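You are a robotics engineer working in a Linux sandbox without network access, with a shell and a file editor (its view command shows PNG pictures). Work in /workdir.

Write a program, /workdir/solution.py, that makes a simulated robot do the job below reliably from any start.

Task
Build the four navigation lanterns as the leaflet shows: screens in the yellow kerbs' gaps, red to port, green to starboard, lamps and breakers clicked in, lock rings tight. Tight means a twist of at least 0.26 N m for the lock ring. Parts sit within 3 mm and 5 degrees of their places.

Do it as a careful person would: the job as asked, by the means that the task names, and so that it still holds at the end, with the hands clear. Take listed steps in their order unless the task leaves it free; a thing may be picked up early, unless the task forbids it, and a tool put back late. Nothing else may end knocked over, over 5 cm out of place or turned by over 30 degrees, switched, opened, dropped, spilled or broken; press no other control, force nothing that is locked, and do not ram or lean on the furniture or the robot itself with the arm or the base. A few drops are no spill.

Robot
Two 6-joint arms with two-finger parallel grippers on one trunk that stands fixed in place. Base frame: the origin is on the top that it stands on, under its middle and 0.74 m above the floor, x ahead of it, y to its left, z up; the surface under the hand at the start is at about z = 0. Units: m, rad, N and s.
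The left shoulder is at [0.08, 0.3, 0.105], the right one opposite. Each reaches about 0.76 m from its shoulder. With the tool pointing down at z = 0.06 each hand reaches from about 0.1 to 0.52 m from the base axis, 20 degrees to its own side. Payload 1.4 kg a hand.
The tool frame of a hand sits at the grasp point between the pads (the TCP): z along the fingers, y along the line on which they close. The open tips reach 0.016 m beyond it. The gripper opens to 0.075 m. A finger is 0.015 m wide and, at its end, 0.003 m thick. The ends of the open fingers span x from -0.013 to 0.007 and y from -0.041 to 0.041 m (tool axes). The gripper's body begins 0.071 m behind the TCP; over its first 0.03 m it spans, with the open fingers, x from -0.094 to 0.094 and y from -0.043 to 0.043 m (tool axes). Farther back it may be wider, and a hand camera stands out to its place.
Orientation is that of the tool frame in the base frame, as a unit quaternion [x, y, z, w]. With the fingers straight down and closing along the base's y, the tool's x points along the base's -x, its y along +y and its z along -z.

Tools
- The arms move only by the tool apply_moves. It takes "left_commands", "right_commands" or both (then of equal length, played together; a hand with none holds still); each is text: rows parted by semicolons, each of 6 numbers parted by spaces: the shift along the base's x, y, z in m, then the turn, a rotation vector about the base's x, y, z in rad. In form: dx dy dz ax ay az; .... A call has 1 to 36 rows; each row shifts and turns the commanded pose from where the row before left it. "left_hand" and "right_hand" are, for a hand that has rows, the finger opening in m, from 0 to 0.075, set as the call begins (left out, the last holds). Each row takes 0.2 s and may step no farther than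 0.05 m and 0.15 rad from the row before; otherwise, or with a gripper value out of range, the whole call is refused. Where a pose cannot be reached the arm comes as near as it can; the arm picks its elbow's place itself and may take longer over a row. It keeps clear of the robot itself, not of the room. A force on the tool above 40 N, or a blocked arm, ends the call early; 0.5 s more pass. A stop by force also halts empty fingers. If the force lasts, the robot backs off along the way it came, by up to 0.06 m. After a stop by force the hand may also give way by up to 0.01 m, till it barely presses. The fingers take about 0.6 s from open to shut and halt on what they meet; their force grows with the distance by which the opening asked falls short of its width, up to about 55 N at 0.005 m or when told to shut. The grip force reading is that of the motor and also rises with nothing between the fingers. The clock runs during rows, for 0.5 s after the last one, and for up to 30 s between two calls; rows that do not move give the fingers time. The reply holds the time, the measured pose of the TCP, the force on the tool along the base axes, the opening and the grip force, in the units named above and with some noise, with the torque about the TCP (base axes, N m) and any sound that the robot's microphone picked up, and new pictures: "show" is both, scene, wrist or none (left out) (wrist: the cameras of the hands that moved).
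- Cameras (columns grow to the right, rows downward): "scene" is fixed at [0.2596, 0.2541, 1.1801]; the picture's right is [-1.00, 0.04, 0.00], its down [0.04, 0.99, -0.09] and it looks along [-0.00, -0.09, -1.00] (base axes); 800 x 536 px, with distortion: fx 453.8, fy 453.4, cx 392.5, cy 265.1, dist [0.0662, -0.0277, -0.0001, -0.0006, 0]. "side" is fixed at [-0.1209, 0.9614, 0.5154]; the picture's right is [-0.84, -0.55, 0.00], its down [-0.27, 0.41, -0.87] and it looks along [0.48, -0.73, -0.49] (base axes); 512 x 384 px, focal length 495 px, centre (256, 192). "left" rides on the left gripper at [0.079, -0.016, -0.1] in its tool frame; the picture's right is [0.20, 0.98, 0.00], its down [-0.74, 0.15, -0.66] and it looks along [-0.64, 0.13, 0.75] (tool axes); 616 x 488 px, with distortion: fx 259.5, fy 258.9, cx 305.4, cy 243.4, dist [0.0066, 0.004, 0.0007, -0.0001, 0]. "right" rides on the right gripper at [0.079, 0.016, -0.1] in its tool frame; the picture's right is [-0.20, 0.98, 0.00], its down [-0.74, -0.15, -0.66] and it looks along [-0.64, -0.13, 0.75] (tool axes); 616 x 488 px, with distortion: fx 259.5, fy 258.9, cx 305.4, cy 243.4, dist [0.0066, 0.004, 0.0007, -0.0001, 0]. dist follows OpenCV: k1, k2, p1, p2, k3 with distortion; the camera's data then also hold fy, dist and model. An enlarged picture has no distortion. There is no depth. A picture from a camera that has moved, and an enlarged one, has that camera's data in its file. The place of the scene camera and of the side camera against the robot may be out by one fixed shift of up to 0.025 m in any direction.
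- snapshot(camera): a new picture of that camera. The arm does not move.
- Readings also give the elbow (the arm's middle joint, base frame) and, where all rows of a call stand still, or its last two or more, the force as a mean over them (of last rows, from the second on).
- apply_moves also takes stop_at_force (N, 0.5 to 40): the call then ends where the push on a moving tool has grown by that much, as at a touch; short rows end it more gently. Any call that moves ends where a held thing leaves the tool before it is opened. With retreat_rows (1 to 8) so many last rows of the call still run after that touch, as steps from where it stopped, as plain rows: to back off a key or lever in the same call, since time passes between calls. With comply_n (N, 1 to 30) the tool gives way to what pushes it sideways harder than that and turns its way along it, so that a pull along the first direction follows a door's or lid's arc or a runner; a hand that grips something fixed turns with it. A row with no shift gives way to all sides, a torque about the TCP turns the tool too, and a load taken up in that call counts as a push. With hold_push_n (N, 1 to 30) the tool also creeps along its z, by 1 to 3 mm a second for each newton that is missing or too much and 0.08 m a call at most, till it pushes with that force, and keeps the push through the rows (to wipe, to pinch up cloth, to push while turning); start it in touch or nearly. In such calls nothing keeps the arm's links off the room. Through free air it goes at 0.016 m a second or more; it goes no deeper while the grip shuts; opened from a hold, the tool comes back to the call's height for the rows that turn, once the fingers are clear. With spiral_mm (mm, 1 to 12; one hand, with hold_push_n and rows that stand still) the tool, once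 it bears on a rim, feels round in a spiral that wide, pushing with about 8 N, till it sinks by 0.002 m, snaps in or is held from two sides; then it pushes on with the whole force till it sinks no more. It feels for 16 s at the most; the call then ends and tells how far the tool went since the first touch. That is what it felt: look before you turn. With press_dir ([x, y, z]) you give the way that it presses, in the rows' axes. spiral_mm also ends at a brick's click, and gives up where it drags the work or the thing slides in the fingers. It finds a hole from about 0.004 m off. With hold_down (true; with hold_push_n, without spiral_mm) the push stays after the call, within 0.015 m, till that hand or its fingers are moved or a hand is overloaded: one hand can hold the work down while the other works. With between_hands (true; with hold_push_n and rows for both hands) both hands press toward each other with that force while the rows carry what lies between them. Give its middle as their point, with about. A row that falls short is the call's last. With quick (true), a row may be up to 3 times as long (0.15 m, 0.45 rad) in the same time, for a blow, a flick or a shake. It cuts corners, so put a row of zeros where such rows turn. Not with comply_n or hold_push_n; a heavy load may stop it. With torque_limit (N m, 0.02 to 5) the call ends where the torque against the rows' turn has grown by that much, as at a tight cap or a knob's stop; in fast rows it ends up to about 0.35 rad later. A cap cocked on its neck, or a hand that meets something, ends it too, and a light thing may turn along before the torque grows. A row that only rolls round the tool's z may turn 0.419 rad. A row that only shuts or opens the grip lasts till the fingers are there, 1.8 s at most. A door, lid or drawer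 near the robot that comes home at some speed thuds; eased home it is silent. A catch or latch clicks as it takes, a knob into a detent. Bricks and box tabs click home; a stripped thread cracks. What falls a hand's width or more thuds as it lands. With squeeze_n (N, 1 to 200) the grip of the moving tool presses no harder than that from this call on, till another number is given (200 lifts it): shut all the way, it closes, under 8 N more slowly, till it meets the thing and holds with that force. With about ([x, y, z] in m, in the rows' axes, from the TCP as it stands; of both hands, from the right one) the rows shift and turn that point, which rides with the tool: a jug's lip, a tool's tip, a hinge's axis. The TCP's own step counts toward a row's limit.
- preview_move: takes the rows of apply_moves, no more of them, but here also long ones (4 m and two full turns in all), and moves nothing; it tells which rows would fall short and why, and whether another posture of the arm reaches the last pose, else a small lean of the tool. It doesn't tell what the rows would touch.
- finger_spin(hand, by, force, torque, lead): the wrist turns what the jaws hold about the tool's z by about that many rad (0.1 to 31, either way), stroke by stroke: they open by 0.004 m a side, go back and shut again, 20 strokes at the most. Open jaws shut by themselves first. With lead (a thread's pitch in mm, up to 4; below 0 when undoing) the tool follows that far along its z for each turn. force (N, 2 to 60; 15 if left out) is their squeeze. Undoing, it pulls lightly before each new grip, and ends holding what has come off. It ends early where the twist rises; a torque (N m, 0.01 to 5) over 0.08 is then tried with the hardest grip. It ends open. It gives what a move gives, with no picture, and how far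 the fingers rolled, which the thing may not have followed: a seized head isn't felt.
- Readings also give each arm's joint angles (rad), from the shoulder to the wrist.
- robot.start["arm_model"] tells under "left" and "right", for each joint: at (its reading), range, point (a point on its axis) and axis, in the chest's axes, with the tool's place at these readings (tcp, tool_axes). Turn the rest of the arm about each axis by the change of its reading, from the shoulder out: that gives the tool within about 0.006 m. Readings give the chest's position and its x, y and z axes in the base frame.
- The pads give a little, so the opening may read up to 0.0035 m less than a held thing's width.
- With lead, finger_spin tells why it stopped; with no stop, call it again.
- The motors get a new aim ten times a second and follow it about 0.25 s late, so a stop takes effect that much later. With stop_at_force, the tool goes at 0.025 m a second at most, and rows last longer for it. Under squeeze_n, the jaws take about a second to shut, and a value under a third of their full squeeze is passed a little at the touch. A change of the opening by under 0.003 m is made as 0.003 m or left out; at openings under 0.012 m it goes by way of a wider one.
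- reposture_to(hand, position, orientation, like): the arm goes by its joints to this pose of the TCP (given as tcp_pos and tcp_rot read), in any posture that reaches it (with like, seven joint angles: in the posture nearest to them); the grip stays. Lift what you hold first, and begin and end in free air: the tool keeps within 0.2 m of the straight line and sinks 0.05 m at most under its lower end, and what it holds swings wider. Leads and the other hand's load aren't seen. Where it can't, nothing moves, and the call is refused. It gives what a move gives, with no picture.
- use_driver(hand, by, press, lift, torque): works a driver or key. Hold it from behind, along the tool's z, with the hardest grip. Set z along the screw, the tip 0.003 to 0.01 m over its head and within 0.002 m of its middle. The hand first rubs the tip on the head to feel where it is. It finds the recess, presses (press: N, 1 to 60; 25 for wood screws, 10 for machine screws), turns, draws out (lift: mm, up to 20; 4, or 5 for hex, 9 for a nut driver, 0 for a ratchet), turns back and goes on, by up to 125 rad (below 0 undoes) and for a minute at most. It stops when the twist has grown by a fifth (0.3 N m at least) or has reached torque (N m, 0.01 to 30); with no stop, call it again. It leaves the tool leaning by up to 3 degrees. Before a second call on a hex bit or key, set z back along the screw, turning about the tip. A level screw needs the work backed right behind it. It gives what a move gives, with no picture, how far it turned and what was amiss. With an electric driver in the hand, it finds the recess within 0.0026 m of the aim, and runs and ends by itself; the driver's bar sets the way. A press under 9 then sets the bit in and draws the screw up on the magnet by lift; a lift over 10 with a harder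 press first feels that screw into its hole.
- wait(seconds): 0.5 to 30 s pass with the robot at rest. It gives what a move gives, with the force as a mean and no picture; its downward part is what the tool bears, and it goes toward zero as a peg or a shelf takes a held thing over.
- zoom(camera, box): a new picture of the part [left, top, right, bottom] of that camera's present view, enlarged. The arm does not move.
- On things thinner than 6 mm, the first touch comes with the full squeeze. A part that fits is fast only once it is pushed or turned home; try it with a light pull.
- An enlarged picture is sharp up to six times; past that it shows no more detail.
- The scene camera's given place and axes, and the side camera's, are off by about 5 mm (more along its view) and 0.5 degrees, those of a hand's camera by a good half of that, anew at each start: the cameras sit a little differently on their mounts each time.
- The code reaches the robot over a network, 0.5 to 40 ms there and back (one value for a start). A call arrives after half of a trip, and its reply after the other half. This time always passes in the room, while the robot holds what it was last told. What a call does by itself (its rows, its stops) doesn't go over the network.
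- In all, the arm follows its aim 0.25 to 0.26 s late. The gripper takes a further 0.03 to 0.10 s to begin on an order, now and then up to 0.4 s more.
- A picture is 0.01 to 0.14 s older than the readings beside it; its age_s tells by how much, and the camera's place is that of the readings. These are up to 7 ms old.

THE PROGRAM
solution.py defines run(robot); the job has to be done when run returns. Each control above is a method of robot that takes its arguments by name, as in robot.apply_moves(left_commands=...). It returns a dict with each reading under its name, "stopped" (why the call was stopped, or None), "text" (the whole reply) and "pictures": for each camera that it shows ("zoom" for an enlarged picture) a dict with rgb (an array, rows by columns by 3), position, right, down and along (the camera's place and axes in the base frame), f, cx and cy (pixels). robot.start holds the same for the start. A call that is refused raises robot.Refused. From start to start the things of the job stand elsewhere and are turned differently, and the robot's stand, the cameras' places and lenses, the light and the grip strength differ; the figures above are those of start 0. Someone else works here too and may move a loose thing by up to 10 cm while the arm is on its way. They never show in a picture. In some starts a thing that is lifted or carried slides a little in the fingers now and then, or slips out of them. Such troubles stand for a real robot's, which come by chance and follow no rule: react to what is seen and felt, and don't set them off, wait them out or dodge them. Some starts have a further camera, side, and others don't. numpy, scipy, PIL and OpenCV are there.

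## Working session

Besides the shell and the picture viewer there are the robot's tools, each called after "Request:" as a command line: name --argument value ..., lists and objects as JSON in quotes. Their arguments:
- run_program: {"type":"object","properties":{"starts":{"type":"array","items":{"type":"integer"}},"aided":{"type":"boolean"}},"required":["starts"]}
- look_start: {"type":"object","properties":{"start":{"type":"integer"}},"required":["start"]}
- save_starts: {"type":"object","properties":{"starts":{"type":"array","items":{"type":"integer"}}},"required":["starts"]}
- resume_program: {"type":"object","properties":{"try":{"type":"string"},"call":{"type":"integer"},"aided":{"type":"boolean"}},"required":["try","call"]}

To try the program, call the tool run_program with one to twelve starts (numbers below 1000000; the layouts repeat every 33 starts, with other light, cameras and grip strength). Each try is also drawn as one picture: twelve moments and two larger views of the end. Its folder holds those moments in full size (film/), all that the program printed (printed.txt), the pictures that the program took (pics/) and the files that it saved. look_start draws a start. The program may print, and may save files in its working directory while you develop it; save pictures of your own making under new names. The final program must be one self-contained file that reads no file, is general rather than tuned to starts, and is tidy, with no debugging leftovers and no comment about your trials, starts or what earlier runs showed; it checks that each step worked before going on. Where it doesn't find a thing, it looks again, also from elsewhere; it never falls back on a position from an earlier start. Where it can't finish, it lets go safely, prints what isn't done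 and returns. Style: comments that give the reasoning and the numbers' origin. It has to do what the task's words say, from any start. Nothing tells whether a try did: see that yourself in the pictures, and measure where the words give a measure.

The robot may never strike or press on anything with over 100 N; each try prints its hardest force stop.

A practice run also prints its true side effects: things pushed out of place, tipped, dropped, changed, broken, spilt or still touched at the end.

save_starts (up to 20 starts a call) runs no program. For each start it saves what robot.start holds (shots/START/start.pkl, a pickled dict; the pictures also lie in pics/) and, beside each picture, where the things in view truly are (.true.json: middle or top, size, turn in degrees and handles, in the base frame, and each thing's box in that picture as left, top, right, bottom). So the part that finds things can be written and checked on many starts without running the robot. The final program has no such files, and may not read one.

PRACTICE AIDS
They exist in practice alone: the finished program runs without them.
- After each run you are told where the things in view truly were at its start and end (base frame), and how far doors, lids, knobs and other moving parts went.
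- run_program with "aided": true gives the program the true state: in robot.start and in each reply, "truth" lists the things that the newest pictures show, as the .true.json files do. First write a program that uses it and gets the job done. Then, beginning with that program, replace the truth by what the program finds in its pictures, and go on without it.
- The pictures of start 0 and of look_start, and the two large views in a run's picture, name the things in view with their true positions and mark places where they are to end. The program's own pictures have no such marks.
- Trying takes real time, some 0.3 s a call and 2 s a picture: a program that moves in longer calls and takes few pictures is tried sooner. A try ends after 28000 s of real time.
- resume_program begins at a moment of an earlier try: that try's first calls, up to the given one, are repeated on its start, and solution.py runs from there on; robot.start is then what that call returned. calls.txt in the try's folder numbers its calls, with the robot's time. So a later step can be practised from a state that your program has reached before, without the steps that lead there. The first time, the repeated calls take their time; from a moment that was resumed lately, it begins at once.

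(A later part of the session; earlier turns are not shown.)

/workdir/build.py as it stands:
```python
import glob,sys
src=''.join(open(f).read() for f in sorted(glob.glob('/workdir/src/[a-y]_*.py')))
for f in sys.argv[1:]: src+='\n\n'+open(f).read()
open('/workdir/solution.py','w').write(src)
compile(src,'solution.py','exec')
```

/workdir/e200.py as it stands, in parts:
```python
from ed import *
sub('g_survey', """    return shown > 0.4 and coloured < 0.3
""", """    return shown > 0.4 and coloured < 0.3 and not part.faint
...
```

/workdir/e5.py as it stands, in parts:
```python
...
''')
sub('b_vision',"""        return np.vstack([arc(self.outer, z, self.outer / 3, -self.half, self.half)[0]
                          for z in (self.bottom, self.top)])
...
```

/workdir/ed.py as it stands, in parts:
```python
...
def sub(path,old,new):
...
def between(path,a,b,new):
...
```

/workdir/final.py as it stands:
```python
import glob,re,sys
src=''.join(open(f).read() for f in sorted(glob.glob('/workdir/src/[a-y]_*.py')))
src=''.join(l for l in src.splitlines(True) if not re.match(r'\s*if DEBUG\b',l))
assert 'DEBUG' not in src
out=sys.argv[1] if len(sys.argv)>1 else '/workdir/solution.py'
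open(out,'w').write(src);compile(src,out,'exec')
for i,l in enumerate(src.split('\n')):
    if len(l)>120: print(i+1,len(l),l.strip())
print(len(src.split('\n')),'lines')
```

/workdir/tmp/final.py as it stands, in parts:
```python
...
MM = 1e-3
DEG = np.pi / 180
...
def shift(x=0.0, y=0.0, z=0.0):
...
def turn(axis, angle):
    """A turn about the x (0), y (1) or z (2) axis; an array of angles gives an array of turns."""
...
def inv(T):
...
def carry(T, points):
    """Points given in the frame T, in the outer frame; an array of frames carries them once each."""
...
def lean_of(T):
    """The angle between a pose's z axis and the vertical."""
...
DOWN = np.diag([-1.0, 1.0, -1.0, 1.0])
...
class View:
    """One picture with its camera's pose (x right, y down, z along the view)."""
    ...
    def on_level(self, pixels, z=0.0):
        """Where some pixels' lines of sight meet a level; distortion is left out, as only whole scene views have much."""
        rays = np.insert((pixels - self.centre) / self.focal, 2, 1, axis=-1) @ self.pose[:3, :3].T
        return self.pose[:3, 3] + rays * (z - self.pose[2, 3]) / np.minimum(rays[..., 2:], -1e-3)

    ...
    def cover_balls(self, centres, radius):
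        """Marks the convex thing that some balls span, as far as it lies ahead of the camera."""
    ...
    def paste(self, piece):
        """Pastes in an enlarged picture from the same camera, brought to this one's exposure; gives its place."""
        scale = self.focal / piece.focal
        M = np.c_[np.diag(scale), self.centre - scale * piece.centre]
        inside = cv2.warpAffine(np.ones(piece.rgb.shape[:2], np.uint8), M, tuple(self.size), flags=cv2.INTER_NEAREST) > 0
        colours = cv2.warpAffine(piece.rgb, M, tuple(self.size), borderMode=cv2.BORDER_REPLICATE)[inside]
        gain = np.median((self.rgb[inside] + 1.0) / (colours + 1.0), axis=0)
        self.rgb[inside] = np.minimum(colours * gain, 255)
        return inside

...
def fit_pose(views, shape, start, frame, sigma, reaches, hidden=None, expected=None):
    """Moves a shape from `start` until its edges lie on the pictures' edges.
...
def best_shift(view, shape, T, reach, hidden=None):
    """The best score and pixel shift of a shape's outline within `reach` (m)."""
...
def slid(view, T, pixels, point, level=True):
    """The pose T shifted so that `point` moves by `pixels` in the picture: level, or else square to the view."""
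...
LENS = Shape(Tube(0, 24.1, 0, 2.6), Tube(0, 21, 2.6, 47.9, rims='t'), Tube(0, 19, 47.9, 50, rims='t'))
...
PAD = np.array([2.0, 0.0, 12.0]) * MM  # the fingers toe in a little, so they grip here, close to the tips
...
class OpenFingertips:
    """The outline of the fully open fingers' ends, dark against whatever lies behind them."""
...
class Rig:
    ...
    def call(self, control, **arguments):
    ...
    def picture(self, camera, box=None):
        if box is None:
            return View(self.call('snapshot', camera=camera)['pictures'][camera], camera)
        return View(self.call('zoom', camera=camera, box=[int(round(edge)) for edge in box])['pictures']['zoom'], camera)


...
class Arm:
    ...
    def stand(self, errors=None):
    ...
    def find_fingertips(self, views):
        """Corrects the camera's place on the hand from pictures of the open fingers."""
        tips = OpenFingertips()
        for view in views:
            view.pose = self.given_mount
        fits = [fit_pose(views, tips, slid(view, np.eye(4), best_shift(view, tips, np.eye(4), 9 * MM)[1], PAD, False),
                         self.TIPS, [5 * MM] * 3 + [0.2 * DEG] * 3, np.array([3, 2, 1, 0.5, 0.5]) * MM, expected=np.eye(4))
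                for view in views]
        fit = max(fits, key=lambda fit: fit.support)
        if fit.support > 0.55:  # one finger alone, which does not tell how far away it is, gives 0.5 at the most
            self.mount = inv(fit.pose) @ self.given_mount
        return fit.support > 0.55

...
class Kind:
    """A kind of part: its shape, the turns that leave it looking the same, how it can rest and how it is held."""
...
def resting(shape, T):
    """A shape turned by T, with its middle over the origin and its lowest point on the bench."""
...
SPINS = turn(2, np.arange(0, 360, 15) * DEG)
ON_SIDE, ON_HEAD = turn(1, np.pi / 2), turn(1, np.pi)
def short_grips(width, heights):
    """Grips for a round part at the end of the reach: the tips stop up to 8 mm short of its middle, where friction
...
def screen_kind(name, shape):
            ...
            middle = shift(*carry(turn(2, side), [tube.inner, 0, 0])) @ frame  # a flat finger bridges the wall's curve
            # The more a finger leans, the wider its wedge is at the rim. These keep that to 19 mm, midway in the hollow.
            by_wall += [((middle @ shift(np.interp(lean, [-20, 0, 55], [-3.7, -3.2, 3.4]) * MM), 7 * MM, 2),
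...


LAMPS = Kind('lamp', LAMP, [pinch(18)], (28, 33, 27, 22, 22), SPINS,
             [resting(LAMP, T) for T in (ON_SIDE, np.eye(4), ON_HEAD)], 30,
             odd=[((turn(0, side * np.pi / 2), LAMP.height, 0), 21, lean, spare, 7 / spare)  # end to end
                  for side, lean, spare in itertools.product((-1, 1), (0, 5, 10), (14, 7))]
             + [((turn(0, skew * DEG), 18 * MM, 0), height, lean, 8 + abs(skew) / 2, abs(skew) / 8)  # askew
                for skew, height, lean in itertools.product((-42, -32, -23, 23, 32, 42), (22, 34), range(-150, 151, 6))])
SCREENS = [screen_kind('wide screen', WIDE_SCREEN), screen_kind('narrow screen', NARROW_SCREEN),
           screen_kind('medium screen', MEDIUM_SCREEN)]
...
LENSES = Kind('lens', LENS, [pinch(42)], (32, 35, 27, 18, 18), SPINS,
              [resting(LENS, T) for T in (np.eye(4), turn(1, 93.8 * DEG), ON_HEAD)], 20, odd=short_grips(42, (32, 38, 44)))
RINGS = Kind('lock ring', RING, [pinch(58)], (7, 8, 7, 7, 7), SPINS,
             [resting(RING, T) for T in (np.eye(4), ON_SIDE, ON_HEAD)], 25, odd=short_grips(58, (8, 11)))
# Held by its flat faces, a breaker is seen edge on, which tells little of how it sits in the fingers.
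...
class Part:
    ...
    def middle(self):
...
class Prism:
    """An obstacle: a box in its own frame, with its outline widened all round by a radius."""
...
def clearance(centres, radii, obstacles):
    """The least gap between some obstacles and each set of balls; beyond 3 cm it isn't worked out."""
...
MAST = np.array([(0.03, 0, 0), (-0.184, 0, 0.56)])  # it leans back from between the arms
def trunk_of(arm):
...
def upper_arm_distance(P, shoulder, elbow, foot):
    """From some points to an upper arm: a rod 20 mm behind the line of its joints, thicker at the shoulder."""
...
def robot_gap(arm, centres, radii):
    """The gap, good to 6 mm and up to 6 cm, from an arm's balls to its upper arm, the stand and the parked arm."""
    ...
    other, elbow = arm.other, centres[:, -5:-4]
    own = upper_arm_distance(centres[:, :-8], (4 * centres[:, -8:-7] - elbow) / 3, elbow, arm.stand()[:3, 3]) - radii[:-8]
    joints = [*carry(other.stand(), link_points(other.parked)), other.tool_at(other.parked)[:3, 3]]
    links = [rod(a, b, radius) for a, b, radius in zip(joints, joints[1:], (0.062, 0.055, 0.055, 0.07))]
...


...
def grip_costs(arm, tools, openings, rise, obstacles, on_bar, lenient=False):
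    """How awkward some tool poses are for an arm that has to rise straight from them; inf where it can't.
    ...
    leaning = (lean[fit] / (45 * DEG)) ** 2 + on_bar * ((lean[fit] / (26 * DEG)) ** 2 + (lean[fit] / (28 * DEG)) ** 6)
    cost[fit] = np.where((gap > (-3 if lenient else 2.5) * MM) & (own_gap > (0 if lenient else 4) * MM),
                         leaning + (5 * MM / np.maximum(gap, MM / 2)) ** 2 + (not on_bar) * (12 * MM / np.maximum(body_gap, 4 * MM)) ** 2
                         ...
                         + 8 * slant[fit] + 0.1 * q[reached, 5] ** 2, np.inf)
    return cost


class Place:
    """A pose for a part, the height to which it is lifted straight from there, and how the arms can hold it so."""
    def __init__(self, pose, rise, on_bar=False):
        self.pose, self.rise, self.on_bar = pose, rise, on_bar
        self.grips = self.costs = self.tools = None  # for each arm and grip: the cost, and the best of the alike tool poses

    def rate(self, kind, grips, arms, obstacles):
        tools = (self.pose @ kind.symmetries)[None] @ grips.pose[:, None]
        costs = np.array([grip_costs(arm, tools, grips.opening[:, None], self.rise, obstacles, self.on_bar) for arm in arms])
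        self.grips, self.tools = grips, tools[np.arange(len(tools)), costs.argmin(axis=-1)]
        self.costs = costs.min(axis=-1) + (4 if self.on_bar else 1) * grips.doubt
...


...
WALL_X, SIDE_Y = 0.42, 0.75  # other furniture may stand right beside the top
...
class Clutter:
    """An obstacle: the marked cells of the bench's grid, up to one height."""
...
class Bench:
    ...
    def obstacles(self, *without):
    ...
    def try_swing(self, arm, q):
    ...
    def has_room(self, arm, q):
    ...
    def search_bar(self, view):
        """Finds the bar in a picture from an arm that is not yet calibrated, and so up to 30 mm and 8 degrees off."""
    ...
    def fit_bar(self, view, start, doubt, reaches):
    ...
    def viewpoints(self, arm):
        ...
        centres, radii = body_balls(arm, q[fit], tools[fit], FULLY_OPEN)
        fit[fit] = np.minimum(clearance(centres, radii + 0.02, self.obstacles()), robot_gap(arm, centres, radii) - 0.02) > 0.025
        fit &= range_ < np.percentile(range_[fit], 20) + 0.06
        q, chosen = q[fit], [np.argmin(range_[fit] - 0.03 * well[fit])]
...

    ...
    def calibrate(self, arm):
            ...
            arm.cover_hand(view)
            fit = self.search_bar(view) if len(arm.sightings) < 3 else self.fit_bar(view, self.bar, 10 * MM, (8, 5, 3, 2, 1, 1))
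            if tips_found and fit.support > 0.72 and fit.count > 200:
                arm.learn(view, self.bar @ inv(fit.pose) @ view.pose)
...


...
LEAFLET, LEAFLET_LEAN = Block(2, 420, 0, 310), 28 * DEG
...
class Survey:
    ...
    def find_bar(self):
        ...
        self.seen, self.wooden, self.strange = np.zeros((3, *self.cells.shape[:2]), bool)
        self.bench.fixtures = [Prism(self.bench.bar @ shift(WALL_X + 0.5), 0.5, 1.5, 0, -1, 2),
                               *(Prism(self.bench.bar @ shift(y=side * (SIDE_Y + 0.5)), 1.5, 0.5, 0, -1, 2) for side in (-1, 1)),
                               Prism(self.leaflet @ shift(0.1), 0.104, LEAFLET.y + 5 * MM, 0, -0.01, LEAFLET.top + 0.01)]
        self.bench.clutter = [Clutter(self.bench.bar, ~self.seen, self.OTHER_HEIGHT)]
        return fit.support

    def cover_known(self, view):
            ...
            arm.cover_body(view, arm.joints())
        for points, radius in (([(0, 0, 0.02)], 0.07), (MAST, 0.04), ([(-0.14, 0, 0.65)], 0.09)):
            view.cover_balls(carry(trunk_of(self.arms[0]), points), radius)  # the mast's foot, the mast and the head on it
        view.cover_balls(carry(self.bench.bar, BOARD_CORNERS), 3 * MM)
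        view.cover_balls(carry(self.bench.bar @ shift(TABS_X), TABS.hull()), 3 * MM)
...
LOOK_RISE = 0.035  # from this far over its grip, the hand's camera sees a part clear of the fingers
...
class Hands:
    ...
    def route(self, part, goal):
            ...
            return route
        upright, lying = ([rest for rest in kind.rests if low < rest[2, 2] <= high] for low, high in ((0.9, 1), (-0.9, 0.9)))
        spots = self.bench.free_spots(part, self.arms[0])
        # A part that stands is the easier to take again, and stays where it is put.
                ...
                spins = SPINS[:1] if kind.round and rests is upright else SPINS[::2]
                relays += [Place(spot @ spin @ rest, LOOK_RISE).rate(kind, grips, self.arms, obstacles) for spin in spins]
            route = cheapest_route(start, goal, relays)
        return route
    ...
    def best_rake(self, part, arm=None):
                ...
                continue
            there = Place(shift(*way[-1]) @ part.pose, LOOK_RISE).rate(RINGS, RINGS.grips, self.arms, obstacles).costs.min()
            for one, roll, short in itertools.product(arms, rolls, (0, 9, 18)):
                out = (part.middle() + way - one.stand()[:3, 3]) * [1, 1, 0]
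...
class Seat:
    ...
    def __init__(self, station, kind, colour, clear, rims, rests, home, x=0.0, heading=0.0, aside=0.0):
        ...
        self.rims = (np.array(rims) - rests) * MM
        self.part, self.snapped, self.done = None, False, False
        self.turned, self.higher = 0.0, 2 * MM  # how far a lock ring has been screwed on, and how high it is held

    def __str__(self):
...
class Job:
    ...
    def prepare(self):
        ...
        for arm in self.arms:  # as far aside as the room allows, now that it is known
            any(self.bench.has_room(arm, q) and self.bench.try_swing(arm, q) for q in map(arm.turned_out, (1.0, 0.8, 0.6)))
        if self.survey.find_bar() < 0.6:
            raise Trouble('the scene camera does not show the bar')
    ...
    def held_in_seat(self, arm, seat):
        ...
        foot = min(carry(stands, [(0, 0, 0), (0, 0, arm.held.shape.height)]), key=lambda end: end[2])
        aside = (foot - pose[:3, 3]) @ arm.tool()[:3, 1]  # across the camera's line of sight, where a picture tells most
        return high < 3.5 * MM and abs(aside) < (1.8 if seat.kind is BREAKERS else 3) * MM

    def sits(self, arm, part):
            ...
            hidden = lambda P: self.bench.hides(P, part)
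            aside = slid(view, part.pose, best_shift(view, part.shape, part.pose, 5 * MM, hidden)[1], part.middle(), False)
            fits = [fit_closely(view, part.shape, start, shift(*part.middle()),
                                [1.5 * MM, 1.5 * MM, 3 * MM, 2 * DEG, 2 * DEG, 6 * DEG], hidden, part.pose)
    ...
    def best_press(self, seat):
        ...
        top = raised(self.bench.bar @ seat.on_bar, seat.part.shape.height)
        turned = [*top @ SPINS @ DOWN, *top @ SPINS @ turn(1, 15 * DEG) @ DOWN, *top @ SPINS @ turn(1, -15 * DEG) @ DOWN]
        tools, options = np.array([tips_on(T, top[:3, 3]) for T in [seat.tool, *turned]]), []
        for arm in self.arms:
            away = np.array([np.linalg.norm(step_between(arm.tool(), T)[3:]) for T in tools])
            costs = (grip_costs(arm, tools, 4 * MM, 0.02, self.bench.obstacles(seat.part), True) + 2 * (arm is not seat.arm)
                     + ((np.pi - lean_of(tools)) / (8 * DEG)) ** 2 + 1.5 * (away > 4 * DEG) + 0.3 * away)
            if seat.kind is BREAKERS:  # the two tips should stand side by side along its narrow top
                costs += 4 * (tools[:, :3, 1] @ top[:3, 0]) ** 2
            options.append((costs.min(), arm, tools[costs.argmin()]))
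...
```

```bash
cd /workdir && cat > e204.py <<'EOF'
from ed import *
sub('b_vision', '''"""Where some pixels' lines of sight meet a level; distortion is left out, as only whole scene views have much."""''',
 '''"""Where some pixels' lines of sight meet a level, without regard to distortion."""''')
sub('b_vision', """        M = np.c_[np.diag(scale), self.centre - scale * piece.centre]
        inside = cv2.warpAffine(np.ones(piece.rgb.shape[:2], np.uint8), M, tuple(self.size), flags=cv2.INTER_NEAREST) > 0
        colours = cv2.warpAffine(piece.rgb, M, tuple(self.size), borderMode=cv2.BORDER_REPLICATE)[inside]
""", """        M, size = np.c_[np.diag(scale), self.centre - scale * piece.centre], tuple(self.size)
        inside = cv2.warpAffine(np.ones(piece.rgb.shape[:2], np.uint8), M, size, flags=cv2.INTER_NEAREST) > 0
        colours = cv2.warpAffine(piece.rgb, M, size, borderMode=cv2.BORDER_REPLICATE)[inside]
""")
sub('d_arm', """        return View(self.call('zoom', camera=camera, box=[int(round(edge)) for edge in box])['pictures']['zoom'], camera)
""", """        box = [int(round(edge)) for edge in box]
        return View(self.call('zoom', camera=camera, box=box)['pictures']['zoom'], camera)
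""")
sub('d_arm', """\"\"\"Marks the arm in some posture, and its foot plate; the hand's own camera sees none of it but the lower end.\"\"\"""",
 """\"\"\"Marks the arm in some posture, and its foot plate; the hand's own camera sees only its lower end.\"\"\"""")
sub('d_arm', """        tips = OpenFingertips()
        for view in views:
            view.pose = self.given_mount
        fits = [fit_pose(views, tips, slid(view, np.eye(4), best_shift(view, tips, np.eye(4), 9 * MM)[1], PAD, False),
                         self.TIPS, [5 * MM] * 3 + [0.2 * DEG] * 3, np.array([3, 2, 1, 0.5, 0.5]) * MM, expected=np.eye(4))
                for view in views]
""", """        tips, tool = OpenFingertips(), np.eye(4)
        for view in views:
            view.pose = self.given_mount
        fits = [fit_pose(views, tips, slid(view, tool, best_shift(view, tips, tool, 9 * MM)[1], PAD, False), self.TIPS,
                         [5 * MM] * 3 + [0.2 * DEG] * 3, np.array([3, 2, 1, 0.5, 0.5]) * MM, expected=tool)
                for view in views]
""")
between('e_plan', "            # The more a finger leans, the wider", "\n\nLAMPS = Kind(", """            for lean in range(-20, 56, 5):
                # The more a finger leans, the wider its wedge is at the rim. These keep that centred and within 19 mm.
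                aside = np.interp(lean, [-20, 0, 55], [-3.7, -3.2, 3.4]) * MM
                height = np.interp(lean, [-20, -5, 45, 55], [34.5, 31, 31, 33])
                by_wall.append(((middle @ shift(aside), 7 * MM, 2), height, lean, 13, 0))
    either_way_up = np.array([np.eye(4), shift(z=shape.height) @ turn(0, np.pi)])
    return Kind(name, shape, pinches, (24, 24, 18, 12, 12), either_way_up,
                [resting(shape, T) for T in (np.eye(4), ON_SIDE, inv(ON_SIDE))], 15, odd=by_wall)
""")
sub('e_plan', """                for skew, height, lean in itertools.product((-42, -32, -23, 23, 32, 42), (22, 34), range(-150, 151, 6))])
""", """                for skew in (-42, -32, -23, 23, 32, 42) for height in (22, 34) for lean in range(-150, 151, 6)])
""")
sub('e_plan', """              [resting(LENS, T) for T in (np.eye(4), turn(1, 93.8 * DEG), ON_HEAD)], 20, odd=short_grips(42, (32, 38, 44)))
""", """              [resting(LENS, T) for T in (np.eye(4), turn(1, 93.8 * DEG), ON_HEAD)], 20,
              odd=short_grips(42, (32, 38, 44)))
""")
sub('e_plan', """    own = upper_arm_distance(centres[:, :-8], (4 * centres[:, -8:-7] - elbow) / 3, elbow, arm.stand()[:3, 3]) - radii[:-8]
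""", """    shoulder = (4 * centres[:, -8:-7] - elbow) / 3
    own = upper_arm_distance(centres[:, :-8], shoulder, elbow, arm.stand()[:3, 3]) - radii[:-8]
""")
between('e_plan', "    cost[fit] = np.where((gap >", "    return cost\n", """    tight = ((5 * MM / np.maximum(gap, MM / 2)) ** 2 + (not on_bar) * (12 * MM / np.maximum(body_gap, 4 * MM)) ** 2
             + np.maximum(4 - own_gap / 0.007, 0) ** 2)
    strained = (3 * DEG / slack[reached]) ** 2 + 8 * slant[fit] + 0.1 * q[reached, 5] ** 2
    free = (gap > (-3 if lenient else 2.5) * MM) & (own_gap > (0 if lenient else 4) * MM)
    cost[fit] = np.where(free, leaning + tight + strained + 20 * failures, np.inf)
""")
sub('e_plan', """        self.grips = self.costs = self.tools = None  # for each arm and grip: the cost, and the best of the alike tool poses
""", """        self.grips = None
        self.costs = self.tools = None  # for each arm and grip: the cost, and the best of the alike tool poses
""")
sub('e_plan', """        costs = np.array([grip_costs(arm, tools, grips.opening[:, None], self.rise, obstacles, self.on_bar) for arm in arms])
""", """        openings = grips.opening[:, None]
        costs = np.array([grip_costs(arm, tools, openings, self.rise, obstacles, self.on_bar) for arm in arms])
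""")
sub('f_bench', """        fit[fit] = np.minimum(clearance(centres, radii + 0.02, self.obstacles()), robot_gap(arm, centres, radii) - 0.02) > 0.025
""", """        fit[fit] = ((clearance(centres, radii + 0.02, self.obstacles()) > 0.025)
                    & (robot_gap(arm, centres, radii) > 0.045))
""")
sub('f_bench', """\"\"\"Fits the camera's place on the hand to four views of the fingertips, and the arm's model to eight of the bar.\"\"\"""",
 """\"\"\"Fits the camera's mount to four views of the fingertips, and the arm's model to eight of the bar.\"\"\"""")
sub('f_bench', """            fit = self.search_bar(view) if len(arm.sightings) < 3 else self.fit_bar(view, self.bar, 10 * MM, (8, 5, 3, 2, 1, 1))
""", """            fit = (self.search_bar(view) if len(arm.sightings) < 3
                   else self.fit_bar(view, self.bar, 10 * MM, (8, 5, 3, 2, 1, 1)))
""")
between('g_survey', "        self.bench.fixtures = [Prism(self.bench.bar @ shift(WALL_X", "        self.bench.clutter = [Clutter(self.bench.bar, ~self.seen", """        self.bench.fixtures = [
            Prism(self.bench.bar @ shift(WALL_X + 0.5), 0.5, 1.5, 0, -1, 2),
            *(Prism(self.bench.bar @ shift(y=side * (SIDE_Y + 0.5)), 1.5, 0.5, 0, -1, 2) for side in (-1, 1)),
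            Prism(self.leaflet @ shift(0.1), 0.104, LEAFLET.y + 5 * MM, 0, -0.01, LEAFLET.top + 0.01)]
""")
sub('g_survey', """        for points, radius in (([(0, 0, 0.02)], 0.07), (MAST, 0.04), ([(-0.14, 0, 0.65)], 0.09)):
            view.cover_balls(carry(trunk_of(self.arms[0]), points), radius)  # the mast's foot, the mast and the head on it
""", """        for points, radius in (([(0, 0, 0.02)], 0.07), (MAST, 0.04), ([(-0.14, 0, 0.65)], 0.09)):  # foot, mast, head
            view.cover_balls(carry(trunk_of(self.arms[0]), points), radius)
""")
sub('h_hands', """        upright, lying = ([rest for rest in kind.rests if low < rest[2, 2] <= high] for low, high in ((0.9, 1), (-0.9, 0.9)))
""", """        upright = [rest for rest in kind.rests if rest[2, 2] > 0.9]
        lying = [rest for rest in kind.rests if abs(rest[2, 2]) < 0.9]
""")
sub('h_hands', """                relays += [Place(spot @ spin @ rest, LOOK_RISE).rate(kind, grips, self.arms, obstacles) for spin in spins]
""", """                relays += [Place(T, LOOK_RISE).rate(kind, grips, self.arms, obstacles) for T in spot @ spins @ rest]
""")
sub('h_hands', """            there = Place(shift(*way[-1]) @ part.pose, LOOK_RISE).rate(RINGS, RINGS.grips, self.arms, obstacles).costs.min()
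""", """            end = Place(shift(*way[-1]) @ part.pose, LOOK_RISE)
            there = end.rate(RINGS, RINGS.grips, self.arms, obstacles).costs.min()
""")
sub('i_job', """            any(self.bench.has_room(arm, q) and self.bench.try_swing(arm, q) for q in map(arm.turned_out, (1.0, 0.8, 0.6)))
""", """            for q in map(arm.turned_out, (1.0, 0.8, 0.6)):
                if self.bench.has_room(arm, q) and self.bench.try_swing(arm, q):
                    break
""")
sub('i_job', """  # across the camera's line of sight, where a picture tells most
""", """  # across the line of sight, where a picture tells most
""")
sub('i_job', """            aside = slid(view, part.pose, best_shift(view, part.shape, part.pose, 5 * MM, hidden)[1], part.middle(), False)
""", """            _, pixels = best_shift(view, part.shape, part.pose, 5 * MM, hidden)
            aside = slid(view, part.pose, pixels, part.middle(), False)
""")
sub('i_job', """        turned = [*top @ SPINS @ DOWN, *top @ SPINS @ turn(1, 15 * DEG) @ DOWN, *top @ SPINS @ turn(1, -15 * DEG) @ DOWN]
""", """        turned = [T for lean in (0, 15, -15) for T in top @ SPINS @ turn(1, lean * DEG) @ DOWN]
""")
sub('i_job', """            costs = (grip_costs(arm, tools, 4 * MM, 0.02, self.bench.obstacles(seat.part), True) + 2 * (arm is not seat.arm)
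                     + ((np.pi - lean_of(tools)) / (8 * DEG)) ** 2 + 1.5 * (away > 4 * DEG) + 0.3 * away)
""", """            costs = (grip_costs(arm, tools, 4 * MM, 0.02, self.bench.obstacles(seat.part), True)
                     + ((np.pi - lean_of(tools)) / (8 * DEG)) ** 2
                     + 2 * (arm is not seat.arm) + 1.5 * (away > 4 * DEG) + 0.3 * away)
""")
sub('i_job', """        self.part, self.snapped, self.done = None, False, False
""", """        self.part, self.snapped, self.done = None, False, False
        self.arm = self.tool = None  # the arm that put the part in, and its pose then
""")
EOF
cat ed.py; PYTHONPATH=. python e204.py; python final.py tmp/final.py; grep -n "def screen_kind" -A26 src/e_plan.py; grep -n "tight = ((" -B5 -A8 src/e_plan.py
```

```text
import os
def _p(path):
    if os.path.exists(path) and not os.path.isdir(path): return path
    return '/workdir/src/'+path+('' if path.endswith('.py') else '.py')
def sub(path,old,new):
    path=_p(path);s=open(path).read(); assert s.count(old)==1,(path,old,s.count(old)); open(path,'w').write(s.replace(old,new))
def between(path,a,b,new):
    path=_p(path);s=open(path).read(); assert s.count(a)==1,(path,a,s.count(a)); i=s.index(a); j=len(s) if b is None else s.index(b,i); open(path,'w').write(s[:i]+new+s[j:])
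2580 lines
67:def screen_kind(name, shape):
68-    """A screen is held across its outside wherever both touching lines fit on the pads, or else by its wall's top."""
69-    tube, pinches, by_wall = shape.solids[0], [], []
70-    for frame in turn(2, np.arange(0, 360, 12) * DEG):
71-        along, across = frame[:3, :2].T
72-        sides = heading_of(np.array([-across, across]))
73-        first, second = carry(turn(2, np.clip(sides, -tube.half, tube.half)), [tube.outer, 0, 0])
74-        skew = abs((second - first) @ along)
75-        if skew < 5 * MM:  # the more skew they are, the sooner a pad slides off the wall's end
76-            pinches.append((shift(*(first + second) / 2) @ frame, (second - first) @ across, skew / (4 * MM)))
77-        for side in sides[np.abs(sides) < tube.half - 30 * DEG]:
78-            middle = shift(*carry(turn(2, side), [tube.inner, 0, 0])) @ frame  # a flat finger bridges the wall's curve
79-            for lean in range(-20, 56, 5):
80-                # The more a finger leans, the wider its wedge is at the rim. These keep that centred and within 19 mm.
81-                aside = np.interp(lean, [-20, 0, 55], [-3.7, -3.2, 3.4]) * MM
82-                height = np.interp(lean, [-20, -5, 45, 55], [34.5, 31, 31, 33])
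83-                by_wall.append(((middle @ shift(aside), 7 * MM, 2), height, lean, 13, 0))
84-    either_way_up = np.array([np.eye(4), shift(z=shape.height) @ turn(0, np.pi)])
85-    return Kind(name, shape, pinches, (24, 24, 18, 12, 12), either_way_up,
86-                [resting(shape, T) for T in (np.eye(4), ON_SIDE, inv(ON_SIDE))], 15, odd=by_wall)
87-
88-
89-LAMPS = Kind('lamp', LAMP, [pinch(18)], (28, 33, 27, 22, 22), SPINS,
90-             [resting(LAMP, T) for T in (ON_SIDE, np.eye(4), ON_HEAD)], 30,
91-             odd=[((turn(0, side * np.pi / 2), LAMP.height, 0), 21, lean, spare, 7 / spare)  # end to end
92-                  for side, lean, spare in itertools.product((-1, 1), (0, 5, 10), (14, 7))]
93-             + [((turn(0, skew * DEG), 18 * MM, 0), height, lean, 8 + abs(skew) / 2, abs(skew) / 8)  # askew
245-    failures = sum((np.linalg.norm(tools[:, :3, 3] - T[:3, 3], axis=1) < 0.02)
246-                   & ((tools[:, :3, :3] * T[:3, :3]).sum(axis=(1, 2)) > 1 + 2 * np.cos(22 * DEG)) for T in arm.shunned)
247-    # Each term is about 1 where it begins to matter: a 45 degree lean, a 5 mm gap, 3 degrees from a limit.
248-    # At a seat a lean matters more: a part that is held from the side tips in the fingers when it meets a rim.
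249-    leaning = (lean[fit] / (45 * DEG)) ** 2 + on_bar * ((lean[fit] / (26 * DEG)) ** 2 + (lean[fit] / (28 * DEG)) ** 6)
250:    tight = ((5 * MM / np.maximum(gap, MM / 2)) ** 2 + (not on_bar) * (12 * MM / np.maximum(body_gap, 4 * MM)) ** 2
251-             + np.maximum(4 - own_gap / 0.007, 0) ** 2)
252-    strained = (3 * DEG / slack[reached]) ** 2 + 8 * slant[fit] + 0.1 * q[reached, 5] ** 2
253-    free = (gap > (-3 if lenient else 2.5) * MM) & (own_gap > (0 if lenient else 4) * MM)
254-    cost[fit] = np.where(free, leaning + tight + strained + 20 * failures, np.inf)
255-    return cost
256-
257-
258-class Place:
```

```bash
cd /workdir && python t69.py 2>&1 | head -3 && python build.py x0.py
```

```text
   rake 5.9 left [695.6 413.3  16.2 601.3 331.4  19.9] [46.0 42.0 38.0 34.0 30.0 26.0 22.0] [  6.3  62.9  51.0  23.5   2.1 -85.3]
   rake 5.9 left [695.6 413.3  16.2 601.3 331.4  19.9] [46.0 42.0 38.0 34.0 30.0 26.0 22.0] [  6.3  62.9  51.0  23.5   2.1 -85.3]
   black wide screen 0.93 [164.8 358.6  18.0] [('L', 15, 15, 7, 2.0, 18.8, 355, 110)]
```

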